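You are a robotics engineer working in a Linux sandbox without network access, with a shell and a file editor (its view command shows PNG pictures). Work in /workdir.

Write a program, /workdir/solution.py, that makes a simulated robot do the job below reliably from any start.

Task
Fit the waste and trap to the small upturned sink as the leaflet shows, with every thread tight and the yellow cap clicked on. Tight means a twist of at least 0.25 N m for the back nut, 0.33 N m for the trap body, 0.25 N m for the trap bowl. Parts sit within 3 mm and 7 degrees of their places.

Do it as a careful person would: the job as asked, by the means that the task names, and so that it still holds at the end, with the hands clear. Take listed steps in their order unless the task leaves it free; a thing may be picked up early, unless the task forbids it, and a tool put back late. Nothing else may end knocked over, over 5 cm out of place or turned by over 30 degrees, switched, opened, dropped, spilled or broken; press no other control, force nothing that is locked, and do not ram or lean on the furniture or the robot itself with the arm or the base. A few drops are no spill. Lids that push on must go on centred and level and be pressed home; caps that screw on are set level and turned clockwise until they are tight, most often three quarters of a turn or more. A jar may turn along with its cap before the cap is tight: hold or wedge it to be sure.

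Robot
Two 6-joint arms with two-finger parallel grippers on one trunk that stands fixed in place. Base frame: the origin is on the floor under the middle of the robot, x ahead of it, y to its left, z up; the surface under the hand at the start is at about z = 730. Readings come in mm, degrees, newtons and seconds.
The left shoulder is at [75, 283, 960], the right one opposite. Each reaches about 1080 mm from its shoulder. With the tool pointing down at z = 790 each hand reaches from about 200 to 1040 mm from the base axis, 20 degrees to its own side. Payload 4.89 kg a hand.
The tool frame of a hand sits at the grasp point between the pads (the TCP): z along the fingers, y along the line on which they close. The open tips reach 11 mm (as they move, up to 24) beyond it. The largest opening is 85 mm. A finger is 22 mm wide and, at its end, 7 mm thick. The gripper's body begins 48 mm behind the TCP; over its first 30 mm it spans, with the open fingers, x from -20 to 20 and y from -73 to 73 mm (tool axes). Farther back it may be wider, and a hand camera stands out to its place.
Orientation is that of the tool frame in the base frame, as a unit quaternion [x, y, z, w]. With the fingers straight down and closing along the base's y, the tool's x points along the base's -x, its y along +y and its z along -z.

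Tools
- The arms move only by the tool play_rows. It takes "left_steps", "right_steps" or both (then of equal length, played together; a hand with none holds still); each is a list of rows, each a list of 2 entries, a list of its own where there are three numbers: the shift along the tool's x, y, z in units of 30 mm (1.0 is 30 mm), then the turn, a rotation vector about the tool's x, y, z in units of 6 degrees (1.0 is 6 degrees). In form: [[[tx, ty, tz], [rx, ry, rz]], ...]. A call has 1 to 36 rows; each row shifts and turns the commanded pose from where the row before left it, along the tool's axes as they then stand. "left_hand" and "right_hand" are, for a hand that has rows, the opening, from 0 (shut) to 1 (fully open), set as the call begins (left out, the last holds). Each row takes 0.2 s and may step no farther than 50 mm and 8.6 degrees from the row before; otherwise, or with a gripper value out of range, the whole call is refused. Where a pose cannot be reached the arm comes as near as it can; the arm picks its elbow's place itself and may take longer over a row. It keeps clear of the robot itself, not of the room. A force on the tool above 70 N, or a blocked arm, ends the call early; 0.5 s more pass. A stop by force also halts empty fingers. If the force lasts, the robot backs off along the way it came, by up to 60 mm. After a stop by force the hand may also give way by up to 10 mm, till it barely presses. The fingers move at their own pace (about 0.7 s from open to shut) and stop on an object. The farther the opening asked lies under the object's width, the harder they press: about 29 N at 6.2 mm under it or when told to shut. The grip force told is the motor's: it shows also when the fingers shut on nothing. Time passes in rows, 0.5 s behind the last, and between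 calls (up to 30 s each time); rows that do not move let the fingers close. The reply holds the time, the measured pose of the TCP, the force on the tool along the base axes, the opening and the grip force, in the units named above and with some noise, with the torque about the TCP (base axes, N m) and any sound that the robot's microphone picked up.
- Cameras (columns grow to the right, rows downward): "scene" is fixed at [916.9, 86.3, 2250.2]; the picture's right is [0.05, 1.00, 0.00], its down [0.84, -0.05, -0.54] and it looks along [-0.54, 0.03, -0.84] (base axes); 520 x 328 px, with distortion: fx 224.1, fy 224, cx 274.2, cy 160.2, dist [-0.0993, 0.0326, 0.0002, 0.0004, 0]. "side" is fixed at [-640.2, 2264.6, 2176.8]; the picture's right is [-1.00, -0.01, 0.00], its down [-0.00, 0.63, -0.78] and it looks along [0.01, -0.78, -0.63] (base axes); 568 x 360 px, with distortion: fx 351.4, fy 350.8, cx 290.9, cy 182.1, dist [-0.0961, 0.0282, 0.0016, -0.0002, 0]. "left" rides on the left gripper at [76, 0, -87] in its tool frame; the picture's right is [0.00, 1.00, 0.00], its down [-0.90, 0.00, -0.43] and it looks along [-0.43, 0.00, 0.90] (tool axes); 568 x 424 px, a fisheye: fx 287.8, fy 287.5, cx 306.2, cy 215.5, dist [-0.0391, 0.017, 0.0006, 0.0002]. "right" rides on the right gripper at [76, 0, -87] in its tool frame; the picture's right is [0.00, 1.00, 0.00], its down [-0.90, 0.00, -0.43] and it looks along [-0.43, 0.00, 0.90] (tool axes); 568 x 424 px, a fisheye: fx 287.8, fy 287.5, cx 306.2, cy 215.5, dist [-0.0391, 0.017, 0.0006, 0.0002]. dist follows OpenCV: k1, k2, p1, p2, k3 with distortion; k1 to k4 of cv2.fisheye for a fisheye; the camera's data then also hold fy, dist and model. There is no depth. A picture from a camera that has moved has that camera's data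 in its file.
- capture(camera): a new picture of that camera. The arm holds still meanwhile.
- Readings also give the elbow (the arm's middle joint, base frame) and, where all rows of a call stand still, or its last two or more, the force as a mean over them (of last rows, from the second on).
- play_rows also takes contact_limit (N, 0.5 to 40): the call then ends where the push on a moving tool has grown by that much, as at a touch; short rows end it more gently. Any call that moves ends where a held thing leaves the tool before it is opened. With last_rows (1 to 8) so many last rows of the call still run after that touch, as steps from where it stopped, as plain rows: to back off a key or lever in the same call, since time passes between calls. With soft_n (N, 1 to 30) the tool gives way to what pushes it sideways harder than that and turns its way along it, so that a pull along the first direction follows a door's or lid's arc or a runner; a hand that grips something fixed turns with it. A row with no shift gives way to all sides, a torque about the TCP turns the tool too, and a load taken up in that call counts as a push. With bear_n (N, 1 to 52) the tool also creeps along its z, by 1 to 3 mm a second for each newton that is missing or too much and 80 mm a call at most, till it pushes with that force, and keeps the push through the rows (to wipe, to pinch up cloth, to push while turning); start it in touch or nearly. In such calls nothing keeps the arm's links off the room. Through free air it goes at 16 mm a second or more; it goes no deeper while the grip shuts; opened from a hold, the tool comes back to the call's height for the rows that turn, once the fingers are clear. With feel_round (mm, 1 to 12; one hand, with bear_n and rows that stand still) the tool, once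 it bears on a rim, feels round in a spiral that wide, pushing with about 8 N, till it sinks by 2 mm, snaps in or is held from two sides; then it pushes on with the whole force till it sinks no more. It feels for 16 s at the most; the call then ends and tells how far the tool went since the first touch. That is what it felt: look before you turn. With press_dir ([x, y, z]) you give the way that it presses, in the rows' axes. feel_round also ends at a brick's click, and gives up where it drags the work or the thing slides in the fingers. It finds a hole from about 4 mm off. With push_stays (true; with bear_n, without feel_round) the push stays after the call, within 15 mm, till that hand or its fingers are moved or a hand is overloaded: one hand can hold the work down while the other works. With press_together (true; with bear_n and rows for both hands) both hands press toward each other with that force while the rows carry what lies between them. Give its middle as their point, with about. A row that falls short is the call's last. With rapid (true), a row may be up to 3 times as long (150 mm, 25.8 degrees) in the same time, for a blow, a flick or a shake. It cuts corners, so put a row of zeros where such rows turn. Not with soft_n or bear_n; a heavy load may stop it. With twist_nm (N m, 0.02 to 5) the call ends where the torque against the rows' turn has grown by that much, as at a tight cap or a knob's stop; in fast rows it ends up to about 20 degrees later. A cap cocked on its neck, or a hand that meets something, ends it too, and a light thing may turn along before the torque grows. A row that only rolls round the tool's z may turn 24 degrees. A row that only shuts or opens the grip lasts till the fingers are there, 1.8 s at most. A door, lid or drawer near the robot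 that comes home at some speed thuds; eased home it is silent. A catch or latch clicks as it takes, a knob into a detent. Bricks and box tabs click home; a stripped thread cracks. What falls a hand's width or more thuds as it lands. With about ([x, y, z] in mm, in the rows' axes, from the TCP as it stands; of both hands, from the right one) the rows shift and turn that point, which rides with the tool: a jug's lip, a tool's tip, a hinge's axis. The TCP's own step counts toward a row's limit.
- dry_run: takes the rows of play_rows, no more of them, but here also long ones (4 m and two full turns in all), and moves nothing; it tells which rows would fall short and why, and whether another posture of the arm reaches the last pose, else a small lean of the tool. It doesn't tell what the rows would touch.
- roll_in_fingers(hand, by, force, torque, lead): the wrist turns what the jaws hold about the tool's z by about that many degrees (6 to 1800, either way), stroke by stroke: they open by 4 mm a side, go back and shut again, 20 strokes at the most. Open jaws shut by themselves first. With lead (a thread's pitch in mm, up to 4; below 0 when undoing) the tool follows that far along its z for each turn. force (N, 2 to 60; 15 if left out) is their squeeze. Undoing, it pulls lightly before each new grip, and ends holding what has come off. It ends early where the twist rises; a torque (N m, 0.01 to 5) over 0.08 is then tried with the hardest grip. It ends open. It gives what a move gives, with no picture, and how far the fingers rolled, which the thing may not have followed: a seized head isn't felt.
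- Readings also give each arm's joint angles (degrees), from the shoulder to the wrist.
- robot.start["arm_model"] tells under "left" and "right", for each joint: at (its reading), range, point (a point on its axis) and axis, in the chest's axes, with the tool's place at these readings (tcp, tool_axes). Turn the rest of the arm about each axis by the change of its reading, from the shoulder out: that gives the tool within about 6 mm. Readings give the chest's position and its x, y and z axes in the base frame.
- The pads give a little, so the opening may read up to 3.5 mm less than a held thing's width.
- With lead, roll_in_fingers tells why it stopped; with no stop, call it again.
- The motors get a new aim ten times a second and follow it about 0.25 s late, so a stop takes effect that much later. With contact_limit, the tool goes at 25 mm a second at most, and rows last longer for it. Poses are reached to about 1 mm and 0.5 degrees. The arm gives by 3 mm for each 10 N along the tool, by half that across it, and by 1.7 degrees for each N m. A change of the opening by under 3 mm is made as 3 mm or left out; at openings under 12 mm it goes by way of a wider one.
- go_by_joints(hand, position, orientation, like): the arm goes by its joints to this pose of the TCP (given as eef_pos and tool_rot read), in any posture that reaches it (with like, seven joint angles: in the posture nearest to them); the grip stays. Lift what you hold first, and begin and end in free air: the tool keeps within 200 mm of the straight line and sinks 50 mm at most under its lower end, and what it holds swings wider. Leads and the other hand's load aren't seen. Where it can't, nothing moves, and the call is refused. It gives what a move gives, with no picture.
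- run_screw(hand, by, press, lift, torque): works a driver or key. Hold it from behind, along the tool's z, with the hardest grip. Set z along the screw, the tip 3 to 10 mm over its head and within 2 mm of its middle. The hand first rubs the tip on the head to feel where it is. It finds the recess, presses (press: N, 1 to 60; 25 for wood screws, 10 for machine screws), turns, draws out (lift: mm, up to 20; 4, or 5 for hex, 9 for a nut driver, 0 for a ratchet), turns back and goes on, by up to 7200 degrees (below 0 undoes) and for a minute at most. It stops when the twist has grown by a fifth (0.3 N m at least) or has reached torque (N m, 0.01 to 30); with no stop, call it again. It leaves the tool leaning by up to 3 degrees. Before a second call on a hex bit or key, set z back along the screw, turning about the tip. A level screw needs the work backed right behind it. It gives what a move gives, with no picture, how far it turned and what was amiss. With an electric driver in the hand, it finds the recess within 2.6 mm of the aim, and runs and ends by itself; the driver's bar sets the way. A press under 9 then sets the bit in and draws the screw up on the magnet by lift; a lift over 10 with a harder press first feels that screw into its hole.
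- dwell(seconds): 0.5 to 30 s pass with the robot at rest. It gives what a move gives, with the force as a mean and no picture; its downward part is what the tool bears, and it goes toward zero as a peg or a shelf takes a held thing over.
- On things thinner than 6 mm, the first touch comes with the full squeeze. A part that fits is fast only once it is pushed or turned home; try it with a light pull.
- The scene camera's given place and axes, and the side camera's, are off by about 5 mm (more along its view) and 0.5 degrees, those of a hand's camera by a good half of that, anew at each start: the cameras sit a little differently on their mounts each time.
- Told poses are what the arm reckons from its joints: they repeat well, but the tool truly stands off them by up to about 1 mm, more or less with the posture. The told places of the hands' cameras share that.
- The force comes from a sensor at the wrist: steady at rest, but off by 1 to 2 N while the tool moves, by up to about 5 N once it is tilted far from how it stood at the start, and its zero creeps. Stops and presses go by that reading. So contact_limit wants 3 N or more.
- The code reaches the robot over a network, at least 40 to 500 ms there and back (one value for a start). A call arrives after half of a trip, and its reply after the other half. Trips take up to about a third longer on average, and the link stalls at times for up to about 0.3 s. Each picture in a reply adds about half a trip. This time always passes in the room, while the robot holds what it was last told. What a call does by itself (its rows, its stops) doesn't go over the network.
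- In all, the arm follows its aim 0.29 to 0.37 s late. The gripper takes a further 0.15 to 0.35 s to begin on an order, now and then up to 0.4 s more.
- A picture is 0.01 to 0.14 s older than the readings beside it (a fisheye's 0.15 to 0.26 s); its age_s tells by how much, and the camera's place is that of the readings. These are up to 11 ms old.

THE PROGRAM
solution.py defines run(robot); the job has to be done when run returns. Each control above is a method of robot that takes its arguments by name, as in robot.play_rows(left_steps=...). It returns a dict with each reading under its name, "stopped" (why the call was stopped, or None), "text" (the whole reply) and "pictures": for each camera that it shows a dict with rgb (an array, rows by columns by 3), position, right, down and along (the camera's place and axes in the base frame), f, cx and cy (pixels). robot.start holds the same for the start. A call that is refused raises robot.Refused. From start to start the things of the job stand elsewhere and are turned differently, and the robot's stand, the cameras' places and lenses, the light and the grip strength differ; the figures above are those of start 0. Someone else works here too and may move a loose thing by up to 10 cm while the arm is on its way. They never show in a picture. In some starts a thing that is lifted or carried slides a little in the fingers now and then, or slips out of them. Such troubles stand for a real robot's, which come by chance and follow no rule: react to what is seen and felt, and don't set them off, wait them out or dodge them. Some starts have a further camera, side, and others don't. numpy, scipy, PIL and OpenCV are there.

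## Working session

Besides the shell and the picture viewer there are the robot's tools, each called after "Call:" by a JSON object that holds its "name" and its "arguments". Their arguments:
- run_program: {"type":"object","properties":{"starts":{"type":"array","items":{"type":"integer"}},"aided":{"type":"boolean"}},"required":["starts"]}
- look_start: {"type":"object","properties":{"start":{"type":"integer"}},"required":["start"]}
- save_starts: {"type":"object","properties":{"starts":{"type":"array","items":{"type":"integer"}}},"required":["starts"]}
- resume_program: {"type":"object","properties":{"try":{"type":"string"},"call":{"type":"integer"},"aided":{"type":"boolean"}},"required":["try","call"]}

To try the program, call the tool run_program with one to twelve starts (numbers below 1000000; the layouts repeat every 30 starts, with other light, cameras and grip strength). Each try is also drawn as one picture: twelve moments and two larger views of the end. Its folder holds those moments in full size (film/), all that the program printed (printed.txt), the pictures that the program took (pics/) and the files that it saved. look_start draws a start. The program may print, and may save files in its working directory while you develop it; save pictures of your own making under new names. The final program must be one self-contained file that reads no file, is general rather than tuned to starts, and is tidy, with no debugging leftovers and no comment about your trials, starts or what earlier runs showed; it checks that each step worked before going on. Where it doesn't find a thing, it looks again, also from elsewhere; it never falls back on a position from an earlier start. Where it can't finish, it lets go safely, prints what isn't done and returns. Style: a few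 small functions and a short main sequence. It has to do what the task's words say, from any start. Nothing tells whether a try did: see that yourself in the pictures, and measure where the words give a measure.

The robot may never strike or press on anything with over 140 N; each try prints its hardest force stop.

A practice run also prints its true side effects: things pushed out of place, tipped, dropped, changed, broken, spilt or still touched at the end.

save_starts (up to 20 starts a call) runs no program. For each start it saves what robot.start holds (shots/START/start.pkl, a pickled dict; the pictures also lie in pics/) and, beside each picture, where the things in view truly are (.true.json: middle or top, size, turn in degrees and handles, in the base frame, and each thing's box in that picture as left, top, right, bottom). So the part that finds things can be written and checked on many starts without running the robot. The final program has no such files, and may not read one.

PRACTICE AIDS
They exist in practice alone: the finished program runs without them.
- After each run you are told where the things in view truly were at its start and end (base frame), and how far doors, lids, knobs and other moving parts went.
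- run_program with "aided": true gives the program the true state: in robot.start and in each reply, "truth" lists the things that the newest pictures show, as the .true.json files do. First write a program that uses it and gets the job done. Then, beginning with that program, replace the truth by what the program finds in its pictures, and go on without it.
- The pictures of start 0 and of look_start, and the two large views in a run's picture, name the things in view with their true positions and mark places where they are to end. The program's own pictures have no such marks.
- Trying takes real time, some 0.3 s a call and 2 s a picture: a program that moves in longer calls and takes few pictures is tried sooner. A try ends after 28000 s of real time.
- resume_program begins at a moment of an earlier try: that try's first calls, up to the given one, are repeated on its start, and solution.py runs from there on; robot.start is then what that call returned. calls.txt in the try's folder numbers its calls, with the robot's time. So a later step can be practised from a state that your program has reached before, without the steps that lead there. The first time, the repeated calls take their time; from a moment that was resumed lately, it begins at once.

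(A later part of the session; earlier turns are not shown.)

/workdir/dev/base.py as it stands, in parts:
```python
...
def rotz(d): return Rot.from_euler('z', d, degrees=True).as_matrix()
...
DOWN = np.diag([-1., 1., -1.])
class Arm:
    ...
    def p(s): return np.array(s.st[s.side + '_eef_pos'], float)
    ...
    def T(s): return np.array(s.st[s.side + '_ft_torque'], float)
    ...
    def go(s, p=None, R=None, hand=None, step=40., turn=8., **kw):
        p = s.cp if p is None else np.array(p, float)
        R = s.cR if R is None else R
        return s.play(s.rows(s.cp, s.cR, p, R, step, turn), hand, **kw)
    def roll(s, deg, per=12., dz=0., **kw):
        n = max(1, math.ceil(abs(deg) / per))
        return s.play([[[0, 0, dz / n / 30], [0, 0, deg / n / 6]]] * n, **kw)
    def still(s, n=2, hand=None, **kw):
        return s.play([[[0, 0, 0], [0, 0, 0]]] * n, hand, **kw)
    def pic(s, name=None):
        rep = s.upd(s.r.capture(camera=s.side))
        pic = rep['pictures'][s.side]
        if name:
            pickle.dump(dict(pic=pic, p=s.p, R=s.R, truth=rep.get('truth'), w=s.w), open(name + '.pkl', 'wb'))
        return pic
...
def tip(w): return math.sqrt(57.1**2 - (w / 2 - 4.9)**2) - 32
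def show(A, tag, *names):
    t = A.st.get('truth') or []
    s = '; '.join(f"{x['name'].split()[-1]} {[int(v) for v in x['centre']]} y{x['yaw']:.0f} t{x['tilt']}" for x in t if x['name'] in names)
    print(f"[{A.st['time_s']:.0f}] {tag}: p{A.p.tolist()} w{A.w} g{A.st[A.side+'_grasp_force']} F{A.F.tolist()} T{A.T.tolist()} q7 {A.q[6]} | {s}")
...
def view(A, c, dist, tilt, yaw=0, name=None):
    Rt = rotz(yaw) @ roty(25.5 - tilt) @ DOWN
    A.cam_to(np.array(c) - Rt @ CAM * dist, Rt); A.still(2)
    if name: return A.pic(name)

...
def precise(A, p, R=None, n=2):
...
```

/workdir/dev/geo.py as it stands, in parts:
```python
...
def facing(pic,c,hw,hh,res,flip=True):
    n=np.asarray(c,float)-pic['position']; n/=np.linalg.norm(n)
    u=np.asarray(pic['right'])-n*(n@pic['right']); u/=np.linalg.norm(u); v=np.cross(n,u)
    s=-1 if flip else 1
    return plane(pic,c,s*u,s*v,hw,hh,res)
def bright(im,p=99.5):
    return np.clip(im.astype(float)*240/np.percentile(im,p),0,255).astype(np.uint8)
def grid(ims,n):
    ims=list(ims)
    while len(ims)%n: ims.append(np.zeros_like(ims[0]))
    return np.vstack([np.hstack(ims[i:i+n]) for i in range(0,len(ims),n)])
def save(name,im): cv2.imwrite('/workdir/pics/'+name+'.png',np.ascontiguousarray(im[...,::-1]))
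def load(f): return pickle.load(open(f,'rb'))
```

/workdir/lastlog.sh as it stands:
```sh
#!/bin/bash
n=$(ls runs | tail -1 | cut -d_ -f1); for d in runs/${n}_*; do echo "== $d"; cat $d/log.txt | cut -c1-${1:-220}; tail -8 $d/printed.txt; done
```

View /workdir/pics/a.png

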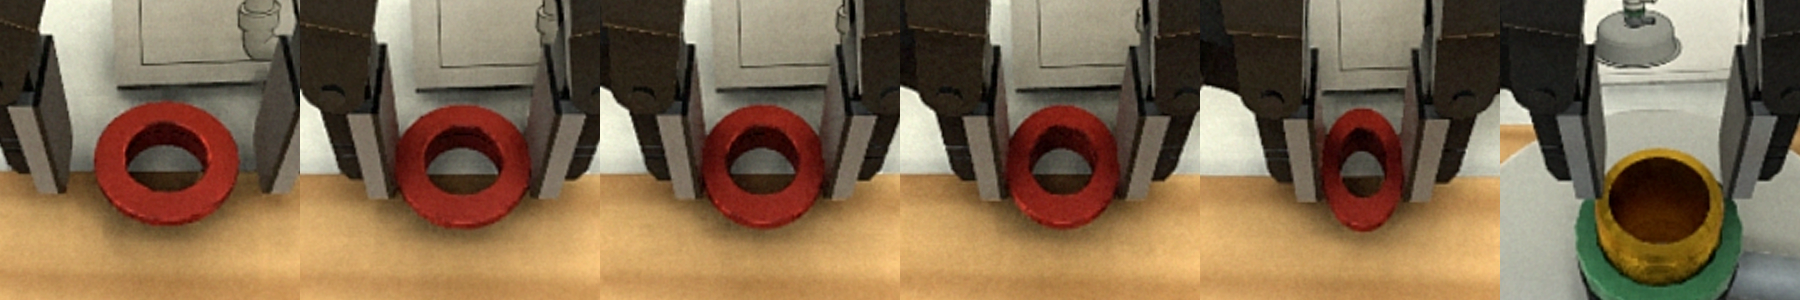

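```bash
cd /workdir; cat > dev/e9.py <<'E'
def run(robot):
    st = dict(robot.start)
    L, R = Arm(robot, 'left', st), Arm(robot, 'right', st)
    S = np.array([421.3, -115, 0.])
    c = np.array([567, 50, 0.])
    L.cR = DOWN.copy()
    L.go(c + [0, 0, 744 + tip(30)])
    L.still(1, hand=27); show(L, 'seal', 'tail seal')
    L.go(L.cp + [0, 0, 30], step=15); L.pic('up');  show(L, 'up', 'tail seal')
    L.go(c + [0, 0, 930]); precise(L, S + [0, 0, 918], DOWN); L.pic('seal'); show(L, 'over', 'tail seal')
    L.go(S + [0, 0, 900], step=4, contact_limit=4); L.pic('down'); show(L, 'down', 'tail seal')
    L.still(1, hand=52); L.pic('open'); show(L, 'open', 'tail seal')
    L.go(S + [0, 0, 950]); L.pic('seal2'); show(L, 'away', 'tail seal')
    L.still(1, hand=28); L.go(S + [0, 0, 915]); L.go(S + [0, 0, 900], step=2, contact_limit=4); show(L, 'touch', 'tail seal')
    L.still(3, bear_n=15); show(L, 'press', 'tail seal')
    L.go(S + [0, 0, 950]); L.pic('seal3'); show(L, 'away', 'tail seal')
E
cat dev/base.py dev/e9.py > solution.py
```

```text
(no output)
```

Call:
{"name": "resume_program", "arguments": {"try": "013_start11", "call": 105, "aided": true}}

```text
start 11: the program ran to its end; ended at 182 s after 21 calls; force stops 0; side effects: none; picture: runs/014_start11/film.png
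truly, at the start (base frame, mm): rubber washer middle [320.0, 70.0, 751.0], turned -90.0 degrees; overflow collar middle [431.0, 70.0, 751.0], turned 0.0 degrees; rubber washer middle [320.0, 155.0, 751.0], turned -90.0 degrees; tail seal middle [567.0, 50.0, 745.0], turned 115.0 degrees; dip tube middle [552.0, -394.0, 775.0], turned 59.0 degrees; trap seal middle [520.0, -300.0, 751.0], turned -90.0 degrees; back nut middle [447.0, 163.0, 747.0], turned 38.0 degrees; trap body middle [320.0, -340.0, 773.0], turned -90.0 degrees; trap bowl middle [428.0, -466.0, 754.0], turned 8.0 degrees; blanking cap middle [393.0, -368.0, 749.0], turned -65.0 degrees; small upturned sink middle [420.0, -115.0, 811.0], turned -90.0 degrees; wooden parts board middle [420.0, -115.0, 742.0], turned -90.0 degrees; waste leaflet middle [714.0, -139.0, 863.0], turned -87.0 degrees
truly, at the end (base frame, mm): rubber washer middle [421.0, -115.0, 820.0], turned -99.0 degrees; overflow collar middle [419.0, -130.0, 834.0], turned -98.0 degrees; rubber washer middle [420.0, -115.0, 847.0], turned -99.0 degrees; tail seal middle [421.0, -115.0, 880.0], turned 119.0 degrees; dip tube middle [552.0, -394.0, 775.0], turned 59.0 degrees; trap seal middle [520.0, -300.0, 751.0], turned -90.0 degrees; back nut middle [421.0, -115.0, 857.0], turned 126.0 degrees; trap body middle [320.0, -340.0, 773.0], turned -90.0 degrees; trap bowl middle [428.0, -466.0, 754.0], turned 8.0 degrees; blanking cap middle [393.0, -368.0, 749.0], turned -65.0 degrees; small upturned sink middle [421.0, -115.0, 811.0], turned -99.0 degrees; wooden parts board middle [420.0, -115.0, 742.0], turned -90.0 degrees; waste leaflet middle [714.0, -139.0, 863.0], turned -87.0 degrees
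```

```bash
cd /workdir; ./lastlog.sh
```

```text
== runs/014_start11
[164] seal: p[567.2, 49.1, 769.1] w27.6 g2.0 F[0.6, -0.1, 2.1] T[-0.01, 0.12, 0.02] q7 23.9 | seal [567, 49, 745] y118 t0
[165] up: p[567.3, 49.5, 798.3] w27.6 g1.8 F[0.4, -0.5, 0.3] T[0.09, 0.08, 0.01] q7 23.9 | seal [567, 49, 775] y118 t0
[170] over: p[421.4, -114.6, 917.5] w27.6 g2.0 F[0.7, -0.5, 0.5] T[0.1, 0.09, 0.01] q7 43.6 | seal [421, -115, 894] y118 t0
  stopped: stopped in row 5 (left hand): the force on the tool changed by as much as was asked; the c
[172] down: p[422.3, -115.2, 905.3] w27.6 g1.8 F[0.2, -1.2, 1.7] T[0.14, 0.03, 0.03] q7 43.6 | seal [421, -115, 881] y119 t0
[174] open: p[422.2, -115.2, 905.3] w52.5 g0.0 F[0.4, -1.0, 1.2] T[0.14, 0.05, 0.03] q7 43.6 | seal [421, -115, 880] y119 t0
[175] away: p[420.8, -114.3, 950.1] w52.8 g0.1 F[0.7, -0.4, 0.0] T[0.06, 0.1, -0.03] q7 43.7 | seal [421, -115, 880] y119 t0
  stopped: stopped in row 6 (left hand): the force on the tool changed by as much as was asked; the c
[179] touch: p[420.8, -114.6, 909.4] w27.6 g0.0 F[0.6, -0.7, 1.2] T[0.11, 0.07, 0.04] q7 43.7 | seal [421, -115, 880] y119 t0
[181] press: p[420.8, -114.9, 909.3] w28.1 g1.6 F[-1.9, 2.0, 15.7] T[0.22, 0.17, 0.03] q7 43.7 | seal [421, -115, 880] y119 t0
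[182] away: p[421.9, -115.2, 943.6] w27.6 g0.0 F[0.8, -0.8, -0.2] T[0.1, 0.1, -0.01] q7 43.6 | seal [421, -115, 880] y119 t0
```

```bash
cd /workdir; cat > dev/e10.py <<'E'
def run(robot):
    st = dict(robot.start)
    L, R = Arm(robot, 'left', st), Arm(robot, 'right', st)
    S = np.array([421.3, -115, 0.])
    L.go(S + [0, 330, 1000]); view(L, S + [0, 0, 900], 300, 75, -70, 'obs0')
    N = ('trap body', 'tail seal', 'small upturned sink')
    c = np.array([320.3, -342.7, 0.])
    R.go(R.cp + [0, -50, 80]); R.go(c + [0, 0, 950], rotz(45) @ DOWN); R.pic('b')
    Rt = rotz(90) @ DOWN
    precise(R, c + [0, 0, 850], Rt); R.still(1, hand=72); R.go(c + [0, 0, 740 + 36 + tip(54)], step=20)
    R.still(1, hand=40); show(R, 'body', *N)
    R.go(c + [0, 0, 970]); precise(R, S + [0, 0, 955], Rt); R.pic('body'); L.pic('obs1'); show(R, 'over', *N)
    R.go(S + [0, 0, 915], step=4, contact_limit=6); show(R, 'down', *N); L.pic('obs2')
    R.still(2, bear_n=8); show(R, 'bear', *N)
    for k in range(6):
        if k < 5:
            R.roll(180, per=18, twist_nm=0.3, bear_n=8); show(R, 'r', *N)
            if st['stopped']: return
        else:
            R.roll(150, per=18, twist_nm=0.3, bear_n=15); show(R, 'r', *N)
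            return
        z = R.p[2]
        R.go(R.cp + [0, 0, 1]); R.still(1, hand=70); R.go(R.cp + [0, 0, 36]); R.roll(-180, per=24); precise(R, S + [0, 0, z + 20]); R.go(S + [0, 0, z]); R.still(1, hand=40)
E
cat dev/base.py dev/e10.py > solution.py; tail -2 runs/014_start11/calls.txt
```

```text
125 181.8 s play_rows
126 182.0 s capture
```

Call:
{"name": "resume_program", "arguments": {"try": "014_start11", "call": 126, "aided": true}}

```text
start 11: the program ran to its end; ended at 283 s after 73 calls; force stops 0; side effects: waste trap is still touched; picture: runs/015_start11/film.png
truly, at the start (base frame, mm): rubber washer middle [320.0, 70.0, 751.0], turned -90.0 degrees; overflow collar middle [431.0, 70.0, 751.0], turned 0.0 degrees; rubber washer middle [320.0, 155.0, 751.0], turned -90.0 degrees; tail seal middle [567.0, 50.0, 745.0], turned 115.0 degrees; dip tube middle [552.0, -394.0, 775.0], turned 59.0 degrees; trap seal middle [520.0, -300.0, 751.0], turned -90.0 degrees; back nut middle [447.0, 163.0, 747.0], turned 38.0 degrees; trap body middle [320.0, -340.0, 773.0], turned -90.0 degrees; trap bowl middle [428.0, -466.0, 754.0], turned 8.0 degrees; blanking cap middle [393.0, -368.0, 749.0], turned -65.0 degrees; small upturned sink middle [420.0, -115.0, 811.0], turned -90.0 degrees; wooden parts board middle [420.0, -115.0, 742.0], turned -90.0 degrees; waste leaflet middle [714.0, -139.0, 863.0], turned -87.0 degrees
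truly, at the end (base frame, mm): rubber washer middle [421.0, -115.0, 820.0], turned -99.0 degrees; overflow collar middle [419.0, -130.0, 834.0], turned -99.0 degrees; rubber washer middle [421.0, -115.0, 847.0], turned -99.0 degrees; dip tube middle [552.0, -394.0, 775.0], turned 59.0 degrees; trap seal middle [520.0, -300.0, 751.0], turned -90.0 degrees; back nut middle [421.0, -115.0, 857.0], turned 126.0 degrees; trap body middle [419.0, -112.0, 903.0], turned -59.0 degrees; trap bowl middle [428.0, -466.0, 754.0], turned 8.0 degrees; blanking cap middle [393.0, -368.0, 749.0], turned -65.0 degrees; small upturned sink middle [421.0, -115.0, 811.0], turned -99.0 degrees; wooden parts board middle [420.0, -115.0, 742.0], turned -90.0 degrees; waste leaflet middle [714.0, -139.0, 863.0], turned -87.0 degrees
```

```bash
cd /workdir; ./lastlog.sh; tail -1 runs/015_start11/calls.txt
```

```text
== runs/015_start11
[200] body: p[320.2, -342.7, 796.9] w54.9 g34.6 F[-0.1, -0.1, 0.3] T[-0.01, -0.05, -0.01] q7 -102.9 | seal [421, -115, 880] y119 t0; body [321, -340, 773] y-90 t0; sink [421, -115, 811] y-99 t0
[208] over: p[421.3, -114.4, 954.7] w54.9 g34.4 F[-0.4, -0.3, -1.0] T[0.03, -0.07, 0.01] q7 -66.6 | seal [421, -115, 880] y119 t0; body [422, -111, 931] y-89 t0; sink [421, -115, 811] y-99 t0
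  stopped: stopped in row 8 (right hand): the force on the tool changed by as much as was asked; the 
[210] down: p[421.1, -114.6, 933.1] w54.9 g35.0 F[-0.2, 0.4, -0.3] T[-0.06, -0.04, 0.02] q7 -66.6 | seal [422, -115, 880] y119 t0; body [421, -111, 910] y-89 t0; sink [421, -115, 811] y-99 t0
[212] bear: p[421.1, -114.6, 933.1] w54.9 g35.0 F[-1.7, -0.9, 7.7] T[-0.06, 0.06, 0.02] q7 -66.6 | seal [422, -115, 880] y119 t0; body [421, -111, 910] y-89 t0; sink [421, -115, 811] y-99 t0
[214] r: p[421.2, -115.5, 932.1] w54.9 g35.2 F[-1.8, -4.4, 6.4] T[0.07, 0.29, 0.06] q7 113.4 | seal [422, -115, 880] y119 t0; body [421, -118, 909] y90 t0; sink [421, -115, 811] y-99 t0
[228] r: p[421.4, -115.3, 930.5] w54.9 g34.7 F[-1.4, -1.1, 8.1] T[0.07, 0.3, 0.05] q7 113.5 | seal [422, -115, 880] y119 t0; body [422, -111, 907] y-90 t0; sink [422, -115, 811] y-99 t0
[242] r: p[421.2, -115.1, 929.7] w54.9 g34.6 F[-0.1, -0.5, 6.0] T[0.04, 0.22, 0.06] q7 113.3 | seal [422, -115, 880] y119 t0; body [421, -118, 906] y91 t0; sink [421, -115, 811] y-99 t0
[255] r: p[421.2, -115.4, 928.7] w54.9 g34.8 F[-1.0, -0.8, 7.8] T[-0.12, 0.22, 0.03] q7 113.1 | seal [422, -115, 880] y119 t0; body [421, -111, 905] y-89 t0; sink [421, -115, 811] y-99 t0
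[269] r: p[421.2, -114.9, 928.3] w54.9 g34.5 F[0.7, -0.6, 4.4] T[0.13, -0.18, 0.02] q7 113.2 | seal [422, -115, 880] y119 t0; body [422, -118, 904] y91 t0; sink [421, -115, 811] y-99 t0
[283] r: p[420.9, -115.4, 926.4] w54.9 g34.8 F[-7.4, -1.6, 15.5] T[-0.1, 0.35, 0.06] q7 83.4 | seal [422, -115, 880] y119 t0; body [419, -112, 903] y-59 t0; sink [421, -115, 811] y-99 t0
199 282.9 s play_rows
```

```bash
cd /workdir; cat > dev/e11.py <<'E'
def run(robot):
    st = dict(robot.start)
    L, R = Arm(robot, 'left', st), Arm(robot, 'right', st)
    S = np.array([421.3, -115, 0.])
    N = ('trap body', 'small upturned sink')
    R.roll(18, per=6, bear_n=18); show(R, 'r', *N)
    for k in range(12):
        R.roll(3, per=3, bear_n=18); show(R, 'r', *N)
        if abs(R.T[2]) > 0.5: break
    R.still(2, bear_n=1); show(R, 'r', *N)
    R.still(1, hand=70); R.go(R.cp + [0, 0, 60]); show(R, 'up', *N); R.pic('top'); L.pic('obs1')
    N = ('trap body', 'dip tube', 'small upturned sink')
    Rt = rotz(0) @ DOWN
    R.go(S + [0, 0, 1020], Rt); R.go(R.cp + [0, 0, 60]); R.pic('top2')
    c = np.array([552, -394, 0.])
    R.go(c + [0, 0, 950], rotz(30) @ DOWN); R.pic('tube0')
    precise(R, c + [0, 0, 860], Rt); R.still(1, hand=50); R.go(c + [0, 0, 810 - 18 + tip(27)], step=20)
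    R.still(1, hand=15); show(R, 'tube', *N)
    R.go(c + [0, 0, 1030]); precise(R, S + [0, 0, 1025], Rt); R.pic('tube'); L.pic('obs2'); show(R, 'over', *N)
    R.go(S + [0, 0, 950], step=4, contact_limit=4); show(R, 'down', *N); L.pic('obs3')
    for b in (4, 8, 15, 25):
        R.still(4, bear_n=b); show(R, f'bear{b}', *N)
    R.still(2, bear_n=1); R.still(1, hand=50); R.go(R.cp + [0, 0, 60]); show(R, 'up', *N); L.pic('obs4'); R.pic('top3')
E
cat dev/base.py dev/e11.py > solution.py
```

```text
(no output)
```

Call:
{"name": "resume_program", "arguments": {"try": "015_start11", "call": 199, "aided": true}}

```text
start 11: the program ran to its end; ended at 333 s after 43 calls; force stops 0; side effects: none; picture: runs/016_start11/film.png
truly, at the start (base frame, mm): rubber washer middle [320.0, 70.0, 751.0], turned -90.0 degrees; overflow collar middle [431.0, 70.0, 751.0], turned 0.0 degrees; rubber washer middle [320.0, 155.0, 751.0], turned -90.0 degrees; tail seal middle [567.0, 50.0, 745.0], turned 115.0 degrees; dip tube middle [552.0, -394.0, 775.0], turned 59.0 degrees; trap seal middle [520.0, -300.0, 751.0], turned -90.0 degrees; back nut middle [447.0, 163.0, 747.0], turned 38.0 degrees; trap body middle [320.0, -340.0, 773.0], turned -90.0 degrees; trap bowl middle [428.0, -466.0, 754.0], turned 8.0 degrees; blanking cap middle [393.0, -368.0, 749.0], turned -65.0 degrees; small upturned sink middle [420.0, -115.0, 811.0], turned -90.0 degrees; wooden parts board middle [420.0, -115.0, 742.0], turned -90.0 degrees; waste leaflet middle [714.0, -139.0, 863.0], turned -87.0 degrees
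truly, at the end (base frame, mm): rubber washer middle [421.0, -115.0, 820.0], turned -99.0 degrees; overflow collar middle [419.0, -130.0, 834.0], turned -99.0 degrees; rubber washer middle [421.0, -115.0, 847.0], turned -99.0 degrees; dip tube middle [421.0, -114.0, 925.0], turned 60.0 degrees; trap seal middle [520.0, -300.0, 751.0], turned -90.0 degrees; back nut middle [421.0, -115.0, 857.0], turned 126.0 degrees; trap body middle [422.0, -111.0, 903.0], turned -104.0 degrees; trap bowl middle [428.0, -466.0, 754.0], turned 8.0 degrees; blanking cap middle [393.0, -368.0, 749.0], turned -65.0 degrees; small upturned sink middle [421.0, -115.0, 811.0], turned -99.0 degrees; wooden parts board middle [420.0, -115.0, 742.0], turned -90.0 degrees; waste leaflet middle [714.0, -139.0, 863.0], turned -87.0 degrees
```

```bash
cd /workdir; ./lastlog.sh; tail -1 runs/016_start11/calls.txt
```

```text
== runs/016_start11
[284] r: p[421.1, -115.3, 926.3] w54.9 g35.0 F[-8.8, -2.8, 18.3] T[-0.03, -0.04, 0.07] q7 101.2 | body [420, -111, 903] y-77 t0; sink [421, -115, 811] y-99 t0
[285] r: p[421.1, -115.3, 926.2] w54.9 g35.0 F[-5.9, -2.8, 19.5] T[0.0, -0.08, 0.08] q7 104.3 | body [421, -111, 903] y-80 t0; sink [421, -115, 811] y-99 t0
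[286] r: p[421.1, -115.3, 926.2] w54.9 g35.0 F[-4.9, -2.8, 17.3] T[0.05, -0.24, 0.03] q7 107.2 | body [421, -111, 903] y-83 t0; sink [421, -115, 811] y-99 t0
[287] r: p[421.0, -115.3, 926.1] w54.9 g34.8 F[-2.5, -2.2, 15.5] T[0.09, -0.06, 0.07] q7 110.3 | body [421, -111, 903] y-86 t0; sink [421, -115, 811] y-99 t0
[288] r: p[421.1, -115.3, 926.0] w54.9 g34.9 F[-3.8, -2.1, 19.2] T[-0.17, 0.42, 0.04] q7 113.4 | body [421, -111, 903] y-89 t0; sink [421, -115, 811] y-99 t0
[289] r: p[421.1, -115.3, 926.0] w54.9 g34.8 F[-5.7, -3.4, 20.1] T[-0.01, 0.18, 0.08] q7 116.1 | body [421, -111, 903] y-92 t0; sink [421, -115, 811] y-99 t0
[290] r: p[420.9, -115.3, 925.8] w54.9 g34.6 F[-3.0, -2.8, 18.4] T[-0.03, 0.46, 0.16] q7 119.1 | body [422, -111, 903] y-95 t0; sink [421, -115, 811] y-99 t0
[291] r: p[420.9, -115.3, 925.7] w54.9 g35.0 F[-3.8, -2.7, 16.2] T[0.03, -0.33, 0.2] q7 121.9 | body [422, -111, 903] y-98 t0; sink [421, -115, 811] y-99 t0
[292] r: p[420.9, -115.3, 925.7] w54.9 g35.3 F[-4.2, -3.4, 20.2] T[-0.04, 0.46, 0.39] q7 124.5 | body [422, -111, 903] y-100 t0; sink [421, -115, 811] y-99 t0
[292] r: p[420.9, -115.2, 925.6] w54.9 g34.6 F[-4.7, -3.0, 19.6] T[-0.07, 0.22, 0.61] q7 127.3 | body [422, -111, 903] y-103 t0; sink [421, -115, 811] y-99 t0
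[294] r: p[420.9, -115.2, 925.5] w55.1 g34.7 F[1.5, 0.7, 0.1] T[0.02, -0.42, 0.03] q7 127.9 | body [422, -111, 903] y-103 t0; sink [421, -115, 811] y-99 t0
[296] up: p[420.9, -115.3, 985.3] w70.5 g0.0 F[-0.4, 0.1, -0.5] T[-0.02, -0.09, -0.01] q7 128.7 | body [422, -111, 903] y-104 t0; sink [421, -115, 811] y-99 t0
[312] tube: p[551.9, -394.2, 817.2] w28.1 g34.9 F[-0.9, -0.1, 0.5] T[0.01, -0.1, 0.01] q7 -12.7 | tube [552, -394, 775] y59 t0; body [422, -111, 903] y-104 t0; sink [421, -115, 811] y-99 t0
[318] over: p[421.9, -115.2, 1025.4] w28.1 g35.0 F[-0.7, -0.3, -0.3] T[0.05, -0.1, 0.01] q7 23.6 | tube [421, -115, 983] y59 t0; body [422, -111, 903] y-104 t0; sink [421, -115, 811] y-99 t0
  stopped: stopped in row 17 (right hand): the force on the tool changed by as much as was asked; the
[323] down: p[421.8, -115.0, 966.8] w28.1 g35.3 F[0.3, 0.3, 0.5] T[-0.01, 0.02, 0.0] q7 23.6 | tube [421, -115, 925] y59 t0; body [422, -111, 903] y-104 t0; sink [421, -115, 811] y-99 t0
[324] bear4: p[421.8, -115.0, 966.8] w28.1 g34.4 F[-0.3, -0.2, 3.5] T[-0.01, 0.01, -0.01] q7 23.6 | tube [421, -115, 925] y59 t0; body [422, -111, 903] y-104 t0; sink [421, -115, 811] y-99 t0
[326] bear8: p[421.8, -114.9, 966.7] w28.1 g34.4 F[-1.5, -0.8, 8.0] T[-0.01, -0.03, -0.01] q7 23.6 | tube [421, -115, 925] y59 t0; body [422, -111, 903] y-104 t0; sink [421, -115, 811] y-99 t0
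[327] bear15: p[421.7, -114.9, 966.7] w28.1 g34.7 F[-2.7, -1.7, 15.6] T[-0.03, 0.03, 0.0] q7 23.6 | tube [421, -115, 925] y59 t0; body [422, -111, 903] y-104 t0; sink [421, -115, 811] y-99 t0
[329] bear25: p[422.1, -115.0, 964.5] w28.1 g34.9 F[-3.0, -2.4, 21.1] T[-0.03, 0.07, -0.04] q7 23.7 | tube [421, -115, 925] y60 t0; body [422, -111, 903] y-104 t0; sink [421, -115, 811] y-99 t0
[333] up: p[421.7, -115.2, 1024.5] w49.7 g0.1 F[0.3, -0.3, -0.4] T[0.04, 0.01, -0.02] q7 23.6 | tube [421, -114, 925] y60 t0; body [422, -111, 903] y-104 t0; sink [421, -115, 811] y-99 t0
242 332.9 s capture
```

```bash
cd /workdir; cat > dev/e12.py <<'E'
def run(robot):
    st = dict(robot.start)
    L, R = Arm(robot, 'left', st), Arm(robot, 'right', st)
    S = np.array([421.3, -115, 0.])
    N = ('trap body', 'trap seal', 'small upturned sink')
    Rt = rotz(90-14) @ DOWN
    c = np.array([520, -300, 0.])
    R.go(c + [0, 0, 1000], Rt); precise(R, c + [0, 0, 830], Rt); R.still(1, hand=68); R.pic('ts0')
    R.go(c + [0, 0, 747.5 + tip(56)], step=20)
    for w in (56, 53, 50):
        R.still(1, hand=w); show(R, 'seal', *N); R.pic(f'ts{w}')
    R.go(c + [0, 0, 1000]); precise(R, S + [0, 0, 990], Rt); R.pic('ts_over'); L.pic('obs1'); show(R, 'over', *N)
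    R.go(S + [0, 0, 965], step=8); R.pic('ts_over2'); show(R, 'over2', *N)
    R.go(S + [0, 0, 935], step=4, contact_limit=3); show(R, 'down', *N); L.pic('obs2'); R.pic('ts_down')
    R.still(1, hand=68); R.go(R.cp + [0, 0, 60]); show(R, 'up', *N); L.pic('obs3'); R.pic('top3')
    N = ('trap body', 'trap bowl', 'trap seal', 'small upturned sink')
    c = np.array([428, -466, 0.])
    R.go(R.cp + [0, 0, 30]); R.go(c + [0, 0, 1000], Rt); precise(R, c + [0, 0, 830], Rt); R.still(1, hand=75); R.pic('bowl0')
    R.go(c + [0, 0, 778 - 22 + tip(56)], step=20); R.still(1, hand=42); show(R, 'bowl', *N)
    R.go(c + [0, 0, 1030]); precise(R, S + [0, 0, 1020], Rt); R.pic('bowl_over'); L.pic('obs4'); show(R, 'over', *N)
    R.go(S + [0, 0, 960], step=4, contact_limit=5); show(R, 'down', *N); L.pic('obs5')
    R.still(2, bear_n=8); show(R, 'bear', *N)
    for k in range(8):
        R.roll(180, per=12, twist_nm=0.2, bear_n=8); show(R, 'r', *N)
        if st['stopped']: return
        z = R.p[2]
        R.go(R.cp + [0, 0, 1]); R.still(1, hand=70); R.roll(-180, per=24); precise(R, S + [0, 0, z]); R.still(1, hand=42)
E
cat dev/base.py dev/e12.py > solution.py
```

```text
(no output)
```

Call:
{"name": "resume_program", "arguments": {"try": "016_start11", "call": 242, "aided": true}}

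```text
start 11: the program ran to its end; ended at 449 s after 87 calls; force stops 0; side effects: waste cup is still touched; picture: runs/017_start11/film.png
truly, at the start (base frame, mm): rubber washer middle [320.0, 70.0, 751.0], turned -90.0 degrees; overflow collar middle [431.0, 70.0, 751.0], turned 0.0 degrees; rubber washer middle [320.0, 155.0, 751.0], turned -90.0 degrees; tail seal middle [567.0, 50.0, 745.0], turned 115.0 degrees; dip tube middle [552.0, -394.0, 775.0], turned 59.0 degrees; trap seal middle [520.0, -300.0, 751.0], turned -90.0 degrees; back nut middle [447.0, 163.0, 747.0], turned 38.0 degrees; trap body middle [320.0, -340.0, 773.0], turned -90.0 degrees; trap bowl middle [428.0, -466.0, 754.0], turned 8.0 degrees; blanking cap middle [393.0, -368.0, 749.0], turned -65.0 degrees; small upturned sink middle [420.0, -115.0, 811.0], turned -90.0 degrees; wooden parts board middle [420.0, -115.0, 742.0], turned -90.0 degrees; waste leaflet middle [714.0, -139.0, 863.0], turned -87.0 degrees
truly, at the end (base frame, mm): rubber washer middle [422.0, -114.0, 820.0], turned -99.0 degrees; overflow collar middle [420.0, -130.0, 834.0], turned -99.0 degrees; rubber washer middle [421.0, -114.0, 847.0], turned -99.0 degrees; dip tube middle [422.0, -115.0, 925.0], turned 57.0 degrees; trap seal middle [520.0, -300.0, 751.0], turned -89.0 degrees; back nut middle [422.0, -115.0, 857.0], turned 126.0 degrees; trap body middle [423.0, -111.0, 903.0], turned -104.0 degrees; trap bowl middle [422.0, -115.0, 951.0], turned 20.0 degrees; blanking cap middle [393.0, -368.0, 749.0], turned -65.0 degrees; small upturned sink middle [422.0, -115.0, 811.0], turned -99.0 degrees; wooden parts board middle [420.0, -115.0, 742.0], turned -90.0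 degrees; waste leaflet middle [714.0, -139.0, 863.0], turned -87.0 degrees
```

```bash
cd /workdir; ./lastlog.sh 250; tail -1 runs/017_start11/calls.txt
```

```text
== runs/017_start11
[344] seal: p[520.0, -300.5, 767.2] w58.0 g5.2 F[-0.2, -0.3, 0.5] T[0.05, -0.02, 0.01] q7 -77.5 | seal [521, -300, 753] y-90 t1; body [422, -111, 903] y-104 t0; sink [421, -115, 811] y-99 t0
[345] seal: p[520.0, -300.5, 767.3] w58.0 g16.5 F[-0.3, -0.1, 0.5] T[0.02, -0.04, 0.0] q7 -77.5 | seal [521, -300, 753] y-90 t1; body [422, -111, 903] y-104 t0; sink [421, -115, 811] y-99 t0
[346] seal: p[520.0, -300.5, 767.3] w58.0 g33.7 F[-0.3, -0.5, 0.2] T[0.07, -0.04, 0.0] q7 -77.5 | seal [521, -300, 753] y-90 t1; body [422, -111, 903] y-104 t0; sink [421, -115, 811] y-99 t0
  stopped: stopped in row 2 (right hand): the held thing left the tool; the commanded pose is now the
[352] over: p[421.7, -115.1, 990.0] w49.9 g0.0 F[-0.3, -0.1, 0.0] T[0.04, -0.05, 0.0] q7 -52.2 | seal [520, -300, 751] y-89 t0; body [422, -111, 903] y-104 t0; sink [421, -114, 811] y-99 t0
[354] over2: p[421.2, -114.7, 964.7] w49.9 g0.1 F[0.5, -0.2, -0.2] T[0.05, 0.07, 0.02] q7 -52.1 | seal [520, -300, 751] y-89 t0; body [422, -111, 903] y-104 t0; sink [421, -114, 811] y-99 t0
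  stopped: stopped in row 8 (right hand): the force on the tool changed by as much as was asked; the 
[356] down: p[421.2, -115.2, 941.9] w49.9 g0.3 F[0.0, -0.2, 0.8] T[0.04, 0.02, -0.01] q7 -52.2 | seal [520, -300, 751] y-89 t0; body [422, -111, 903] y-104 t0; sink [421, -114, 811] y-99 t0
[359] up: p[421.3, -115.2, 1001.5] w68.1 g0.1 F[-0.5, 0.1, -0.2] T[0.0, -0.1, 0.0] q7 -52.2 | seal [520, -300, 751] y-89 t0; body [422, -111, 903] y-104 t0; sink [421, -114, 811] y-99 t0
[370] bowl: p[427.9, -465.7, 776.7] w55.6 g34.9 F[-0.3, 0.1, 2.0] T[0.05, 0.01, -0.02] q7 -104.2 | seal [520, -300, 751] y-89 t0; body [422, -111, 903] y-104 t0; bowl [429, -466, 754] y8 t0; sink [421, -114, 811] y-99 t0
[377] over: p[421.3, -114.5, 1020.0] w55.6 g34.2 F[-0.8, -0.2, 0.2] T[0.03, -0.11, 0.0] q7 -52.2 | seal [520, -300, 751] y-89 t0; body [422, -111, 903] y-104 t0; bowl [421, -114, 998] y8 t0; sink [421, -114, 811] y-99 t0
  stopped: stopped in row 12 (right hand): the force on the tool changed by as much as was asked; the
[380] down: p[421.3, -114.6, 979.4] w55.6 g34.7 F[0.6, 0.2, 0.7] T[-0.01, 0.09, -0.01] q7 -52.2 | seal [520, -300, 751] y-89 t0; body [422, -111, 903] y-104 t0; bowl [421, -114, 957] y8 t0; sink [421, -114, 811] y-99 t0
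[382] bear: p[421.3, -114.5, 979.3] w55.6 g34.3 F[-1.0, -0.8, 8.4] T[-0.03, 0.13, -0.01] q7 -52.2 | seal [520, -300, 751] y-89 t0; body [422, -111, 903] y-104 t0; bowl [421, -114, 957] y8 t0; sink [421, -114, 811] y-99 t0
[386] r: p[421.0, -115.2, 977.8] w55.6 g34.4 F[-2.7, -4.0, 7.8] T[0.0, 0.01, 0.03] q7 127.3 | seal [520, -300, 751] y-89 t0; body [422, -111, 903] y-104 t0; bowl [421, -114, 956] y-171 t0; sink [421, -114, 811] y-99 t0
[398] r: p[421.5, -114.6, 977.2] w55.6 g34.7 F[-1.6, -0.3, 8.0] T[-0.19, 0.11, 0.04] q7 127.6 | seal [520, -300, 751] y-89 t0; body [422, -111, 903] y-104 t0; bowl [422, -114, 955] y8 t0; sink [422, -114, 811] y-99 t0
[411] r: p[421.4, -114.8, 977.1] w55.6 g34.7 F[-0.3, 2.0, 7.5] T[0.03, 0.05, 0.04] q7 127.7 | seal [520, -300, 751] y-89 t0; body [422, -111, 903] y-104 t0; bowl [422, -114, 954] y-172 t0; sink [422, -114, 811] y-99 t0
[424] r: p[421.4, -114.6, 976.4] w55.6 g34.7 F[-0.5, -0.8, 8.0] T[-0.15, 0.13, 0.04] q7 127.5 | seal [520, -300, 751] y-89 t0; body [422, -111, 903] y-104 t0; bowl [421, -114, 953] y8 t0; sink [422, -114, 811] y-99 t0
[436] r: p[422.2, -114.4, 974.9] w55.6 g34.8 F[-1.3, 2.7, 6.7] T[-0.07, -0.06, 0.04] q7 127.6 | seal [520, -300, 751] y-89 t0; body [423, -111, 903] y-104 t0; bowl [422, -115, 952] y-171 t0; sink [422, -115, 811] y-99 t0
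  stopped: stopped in row 15 (right hand): the torque grew by the amount asked; the commanded pose is
[449] r: p[421.8, -114.4, 973.9] w55.6 g34.7 F[-0.3, 0.1, 0.3] T[0.06, -0.12, -0.28] q7 116.6 | seal [520, -300, 751] y-89 t0; body [423, -111, 903] y-104 t0; bowl [422, -115, 951] y20 t0; sink [422, -115, 811] y-99 t0
329 449.1 s play_rows
```

```bash
cd /workdir; cat > /tmp/v.py <<'E'
import sys,glob; sys.path.insert(0,'dev')
from geo import *
ims=[]
for n in ['ts0','ts56','ts53','ts50']:
    d=load(f'runs/017_start11/{n}.pkl')
    ims.append(bright(facing(d['pic'],[520,-300,751],45,45,45/200)))
for n in ['trap seal','rubber washer']:
  for f in sorted(glob.glob(f'runs/005_start9/{n}_5*.pkl')):
    d=load(f); t=[x for x in d['truth'] if x['name']==n][0]
    ims.append(bright(facing(d['pic'],t['centre'],45,45,45/200)))
save('a',grid([i[:400,:400] for i in ims],4))
E
python3 /tmp/v.py
```

```text
(no output)
```

View /workdir/pics/a.png

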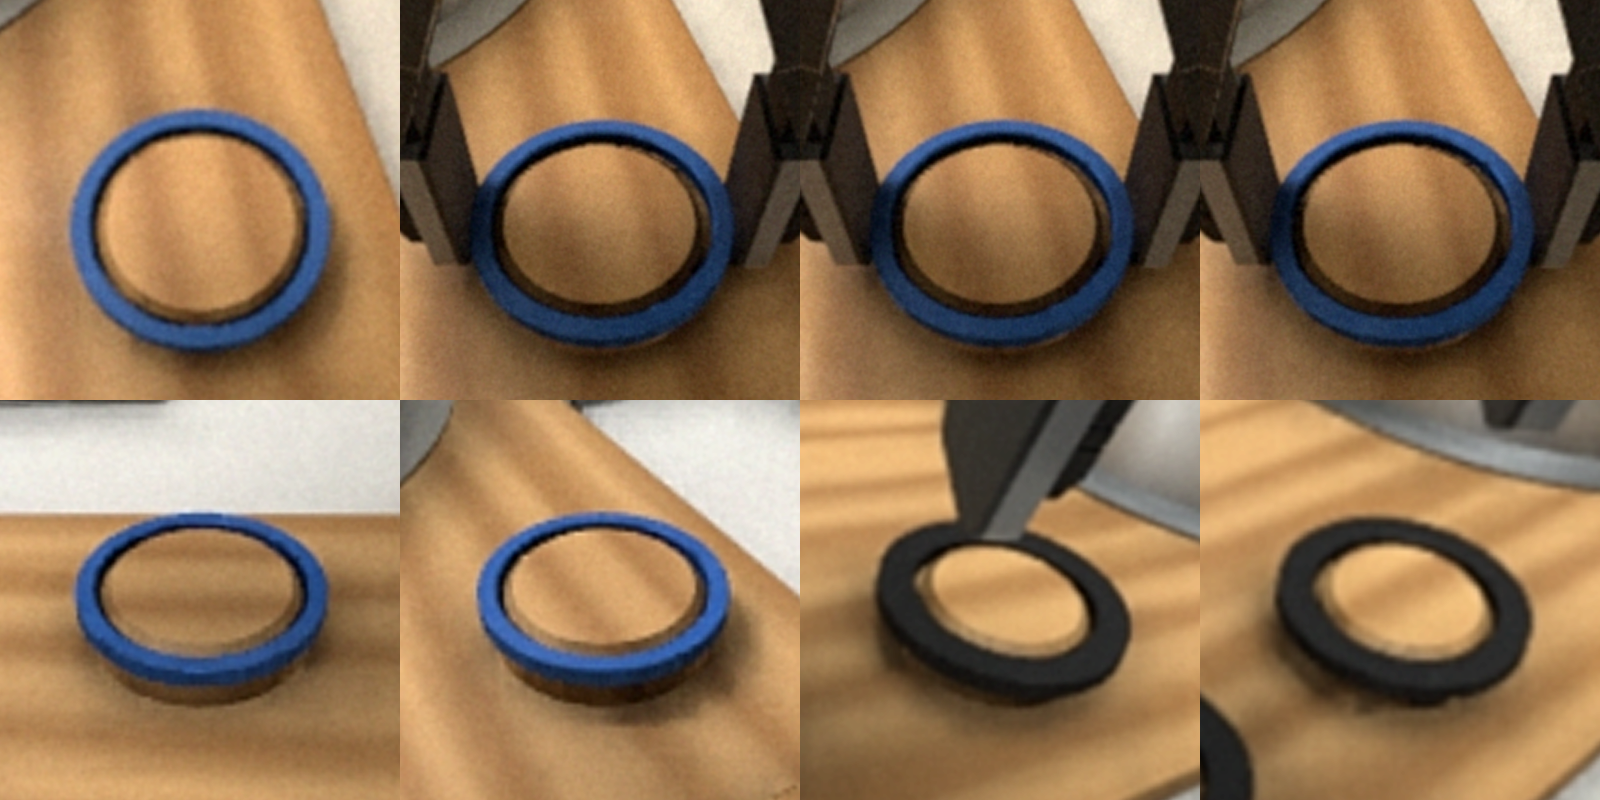

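```bash
cd /workdir; cat > dev/e13.py <<'E'
def run(robot):
    st = dict(robot.start)
    L, R = Arm(robot, 'left', st), Arm(robot, 'right', st)
    S = np.array([421.3, -115, 0.])
    N = ('trap seal',)
    Rt = rotz(90-14) @ DOWN
    c = np.array([520, -300, 0.])
    R.go(c + [0, 0, 1000], Rt); precise(R, c + [0, 0, 830], Rt); R.still(1, hand=68); R.pic('ts0')
    for z, w in ((747.5, 55), (745, 55), (745, 50), (747.5, 50)):
        R.go(c + [0, 0, z + tip(56)], step=20); show(R, f'--- {z} {w}', *N)
        R.still(1, hand=w); show(R, 'seal', *N); R.pic(f'ts{w}')
        for dz in (2, 4, 10, 60):
            R.go(R.cp + [0, 0, dz]); show(R, 'lift', *N)
        R.go(c + [0, 0, z + 1 + tip(56)], step=20, contact_limit=3); R.still(1, hand=68); show(R, 'rel', *N)
        precise(R, c + [0, 0, 800], Rt)
E
cat dev/base.py dev/e13.py > solution.py
```

```text
(no output)
```

Call:
{"name": "resume_program", "arguments": {"try": "016_start11", "call": 242, "aided": true}}

```text
start 11: the program ran to its end; ended at 399 s after 54 calls; force stops 0; side effects: none; picture: runs/018_start11/film.png
truly, at the start (base frame, mm): rubber washer middle [320.0, 70.0, 751.0], turned -90.0 degrees; overflow collar middle [431.0, 70.0, 751.0], turned 0.0 degrees; rubber washer middle [320.0, 155.0, 751.0], turned -90.0 degrees; tail seal middle [567.0, 50.0, 745.0], turned 115.0 degrees; dip tube middle [552.0, -394.0, 775.0], turned 59.0 degrees; trap seal middle [520.0, -300.0, 751.0], turned -90.0 degrees; back nut middle [447.0, 163.0, 747.0], turned 38.0 degrees; trap body middle [320.0, -340.0, 773.0], turned -90.0 degrees; trap bowl middle [428.0, -466.0, 754.0], turned 8.0 degrees; blanking cap middle [393.0, -368.0, 749.0], turned -65.0 degrees;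 small upturned sink middle [420.0, -115.0, 811.0], turned -90.0 degrees; wooden parts board middle [420.0, -115.0, 742.0], turned -90.0 degrees; waste leaflet middle [714.0, -139.0, 863.0], turned -87.0 degrees
truly, at the end (base frame, mm): rubber washer middle [421.0, -115.0, 820.0], turned -99.0 degrees; overflow collar middle [419.0, -130.0, 834.0], turned -99.0 degrees; rubber washer middle [421.0, -115.0, 847.0], turned -99.0 degrees; dip tube middle [421.0, -114.0, 925.0], turned 60.0 degrees; trap seal middle [519.0, -300.0, 751.0], turned -84.0 degrees; back nut middle [421.0, -115.0, 857.0], turned 126.0 degrees; trap body middle [422.0, -111.0, 903.0], turned -104.0 degrees; trap bowl middle [428.0, -466.0, 754.0], turned 8.0 degrees; blanking cap middle [393.0, -368.0, 749.0], turned -65.0 degrees; small upturned sink middle [421.0, -115.0, 811.0], turned -99.0 degrees; wooden parts board middle [420.0, -115.0, 742.0], turned -90.0 degrees; waste leaflet middle [714.0, -139.0, 863.0], turned -87.0 degrees
```

```bash
cd /workdir; ./lastlog.sh 250
```

```text
== runs/018_start11
[342] --- 747.5 55: p[520.0, -300.1, 767.3] w68.9 g0.1 F[-0.2, -0.2, 0.6] T[0.06, -0.03, 0.01] q7 -78.1 | seal [520, -300, 751] y-90 t0
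[344] seal: p[519.9, -300.2, 767.2] w58.0 g9.4 F[-0.2, 0.1, 0.4] T[0.01, -0.05, 0.01] q7 -78.1 | seal [520, -300, 753] y-90 t0
[345] lift: p[519.9, -300.2, 769.4] w57.7 g6.4 F[0.1, 0.3, 0.1] T[-0.03, 0.01, 0.01] q7 -78.1 | seal [521, -300, 754] y-90 t0
[346] lift: p[519.7, -299.9, 773.3] w54.9 g0.1 F[0.0, -0.7, -0.2] T[0.13, -0.02, -0.03] q7 -78.1 | seal [520, -300, 751] y-90 t0
  stopped: stopped in row 1 (right hand): the held thing left the tool; the commanded pose is now the
[346] lift: p[519.7, -299.8, 781.5] w54.9 g0.1 F[-1.0, 0.1, 0.3] T[-0.01, -0.15, -0.01] q7 -78.1 | seal [520, -300, 751] y-90 t0
[347] lift: p[519.3, -300.2, 841.5] w54.9 g0.1 F[-0.7, -0.2, -0.3] T[0.05, -0.11, 0.0] q7 -78.1 | seal [520, -300, 751] y-90 t0
  stopped: stopped in row 4 (right hand): the force on the tool changed by as much as was asked; the 
[352] rel: p[520.1, -299.9, 773.2] w67.6 g0.2 F[0.1, 0.1, 0.2] T[-0.02, 0.0, -0.01] q7 -78.1 | seal [520, -300, 751] y-90 t0
[356] --- 745 55: p[519.8, -300.7, 764.9] w67.6 g0.1 F[-0.3, 0.2, 0.5] T[-0.03, -0.05, 0.01] q7 -78.0 | seal [520, -300, 751] y-90 t0
[358] seal: p[519.7, -300.7, 765.2] w58.0 g8.1 F[-0.6, -0.2, 0.6] T[0.04, -0.08, 0.0] q7 -78.0 | seal [520, -300, 752] y-90 t0
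[359] lift: p[519.8, -300.6, 767.6] w58.0 g8.4 F[-0.5, 0.0, 0.1] T[0.0, -0.06, 0.01] q7 -78.0 | seal [520, -300, 754] y-90 t0
[360] lift: p[519.8, -300.5, 771.3] w56.7 g4.8 F[-0.5, -0.3, -0.3] T[0.06, -0.09, -0.02] q7 -78.0 | seal [520, -300, 754] y-90 t0
  stopped: stopped in row 1 (right hand): the held thing left the tool; the commanded pose is now the
[361] lift: p[519.7, -300.4, 781.7] w54.9 g0.0 F[-0.3, -0.2, -0.1] T[0.03, -0.05, -0.02] q7 -78.0 | seal [520, -300, 751] y-90 t0
[362] lift: p[519.9, -300.4, 841.4] w54.9 g0.1 F[-0.6, 0.9, -0.2] T[-0.11, -0.12, -0.01] q7 -78.0 | seal [520, -300, 751] y-90 t0
  stopped: stopped in row 4 (right hand): the force on the tool changed by as much as was asked; the 
[367] rel: p[519.9, -300.3, 773.2] w67.6 g0.1 F[-0.6, -0.5, 0.0] T[0.08, -0.09, 0.0] q7 -78.0 | seal [520, -300, 751] y-90 t0
[371] --- 745 50: p[520.2, -299.3, 765.4] w67.6 g0.0 F[-0.2, 0.3, 0.3] T[-0.03, -0.03, 0.0] q7 -77.9 | seal [520, -300, 751] y-90 t0
[372] seal: p[520.2, -299.4, 765.3] w58.0 g27.0 F[-0.6, 0.4, 0.4] T[-0.05, -0.1, 0.01] q7 -77.9 | seal [521, -300, 752] y-90 t0
[373] lift: p[520.4, -299.1, 767.4] w56.7 g22.8 F[-0.5, -0.2, -0.1] T[0.04, -0.09, -0.02] q7 -77.9 | seal [521, -300, 754] y-90 t0
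  stopped: stopped in row 1 (right hand): the held thing left the tool; the commanded pose is now the
[374] lift: p[520.5, -299.2, 771.2] w50.4 g0.2 F[-0.6, -0.3, -0.5] T[0.05, -0.09, -0.01] q7 -77.9 | seal [521, -300, 756] y-89 t0
[375] lift: p[520.3, -299.2, 781.1] w49.9 g0.8 F[-0.4, -0.1, -0.2] T[0.05, -0.06, 0.0] q7 -77.9 | seal [521, -300, 761] y-88 t1
[376] lift: p[520.4, -299.1, 841.2] w49.7 g0.0 F[-0.6, -0.4, -0.3] T[0.06, -0.09, -0.02] q7 -77.8 | seal [521, -300, 751] y-88 t0
  stopped: stopped in row 4 (right hand): the force on the tool changed by as much as was asked; the 
[381] rel: p[520.3, -300.2, 774.3] w68.1 g0.1 F[-0.4, -0.2, 0.0] T[0.04, -0.06, -0.01] q7 -77.9 | seal [521, -300, 751] y-88 t0
[385] --- 747.5 50: p[520.0, -300.0, 767.8] w68.1 g0.0 F[-0.3, -0.5, 0.4] T[0.08, -0.03, 0.01] q7 -77.9 | seal [521, -300, 751] y-88 t0
[387] seal: p[520.0, -300.0, 768.0] w57.7 g27.5 F[-0.3, -0.3, 0.8] T[0.03, -0.04, 0.0] q7 -77.4 | seal [521, -300, 751] y-88 t0
[388] lift: p[520.4, -299.9, 770.4] w57.7 g27.9 F[-1.0, -0.6, 0.1] T[0.1, -0.15, -0.03] q7 -77.4 | seal [521, -300, 754] y-88 t0
  stopped: stopped in row 1 (right hand): the held thing left the tool; the commanded pose is now the
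[389] lift: p[519.7, -299.8, 773.7] w49.1 g0.9 F[-0.1, -0.5, 0.3] T[0.09, -0.02, -0.02] q7 -77.4 | seal [520, -301, 756] y-85 t1
[390] lift: p[519.8, -299.8, 783.5] w48.9 g0.1 F[-0.2, -0.2, -0.3] T[0.03, -0.02, -0.04] q7 -77.4 | seal [519, -300, 754] y-84 t5
[391] lift: p[519.6, -299.9, 843.3] w48.9 g0.1 F[-0.4, 0.2, -0.3] T[-0.02, -0.06, 0.0] q7 -77.3 | seal [519, -300, 751] y-84 t0
  stopped: stopped in row 4 (right hand): the force on the tool changed by as much as was asked; the 
[396] rel: p[520.0, -299.6, 774.6] w68.9 g0.0 F[-0.6, 0.1, 1.0] T[-0.02, -0.09, 0.0] q7 -77.4 | seal [519, -300, 751] y-84 t0
```

```bash
cd /workdir; cat > dev/e13.py <<'E'
def run(robot):
    st = dict(robot.start)
    L, R = Arm(robot, 'left', st), Arm(robot, 'right', st)
    S = np.array([421.3, -115, 0.])
    N = ('trap seal',)
    Rt = rotz(90-14) @ DOWN
    c = np.array([520, -300, 0.])
    R.go(c + [0, 0, 1000], Rt); precise(R, c + [0, 0, 830], Rt); R.still(1, hand=68); R.pic('ts0')
    z, w = 743.5, 40
    R.go(c + [0, 0, z + tip(56)], step=20); show(R, f'--- {z} {w}', *N)
    R.still(1, hand=w); show(R, 'seal', *N); R.pic(f'a0')
    for i, dz in enumerate((2, 2, 2, 2, 4, 10, 60)):
        R.go(R.cp + [0, 0, dz]); show(R, 'lift', *N); R.pic(f'a{i+1}')
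    N = ('trap seal', 'trap body')
    R.go(c + [0, 0, 1000]); precise(R, S + [0, 0, 990], Rt); R.pic('ts_over'); L.pic('obs1'); show(R, 'over', *N)
    R.go(S + [0, 0, 965], step=8); R.pic('ts_over2'); show(R, 'over2', *N)
    R.go(S + [0, 0, 935], step=4, contact_limit=3); show(R, 'down', *N); L.pic('obs2'); R.pic('ts_down')
    R.still(1, hand=68); R.pic('ts_open'); R.go(R.cp + [0, 0, 60]); show(R, 'up', *N); L.pic('obs3'); R.pic('top3')
E
cat dev/base.py dev/e13.py > solution.py
```

```text
(no output)
```

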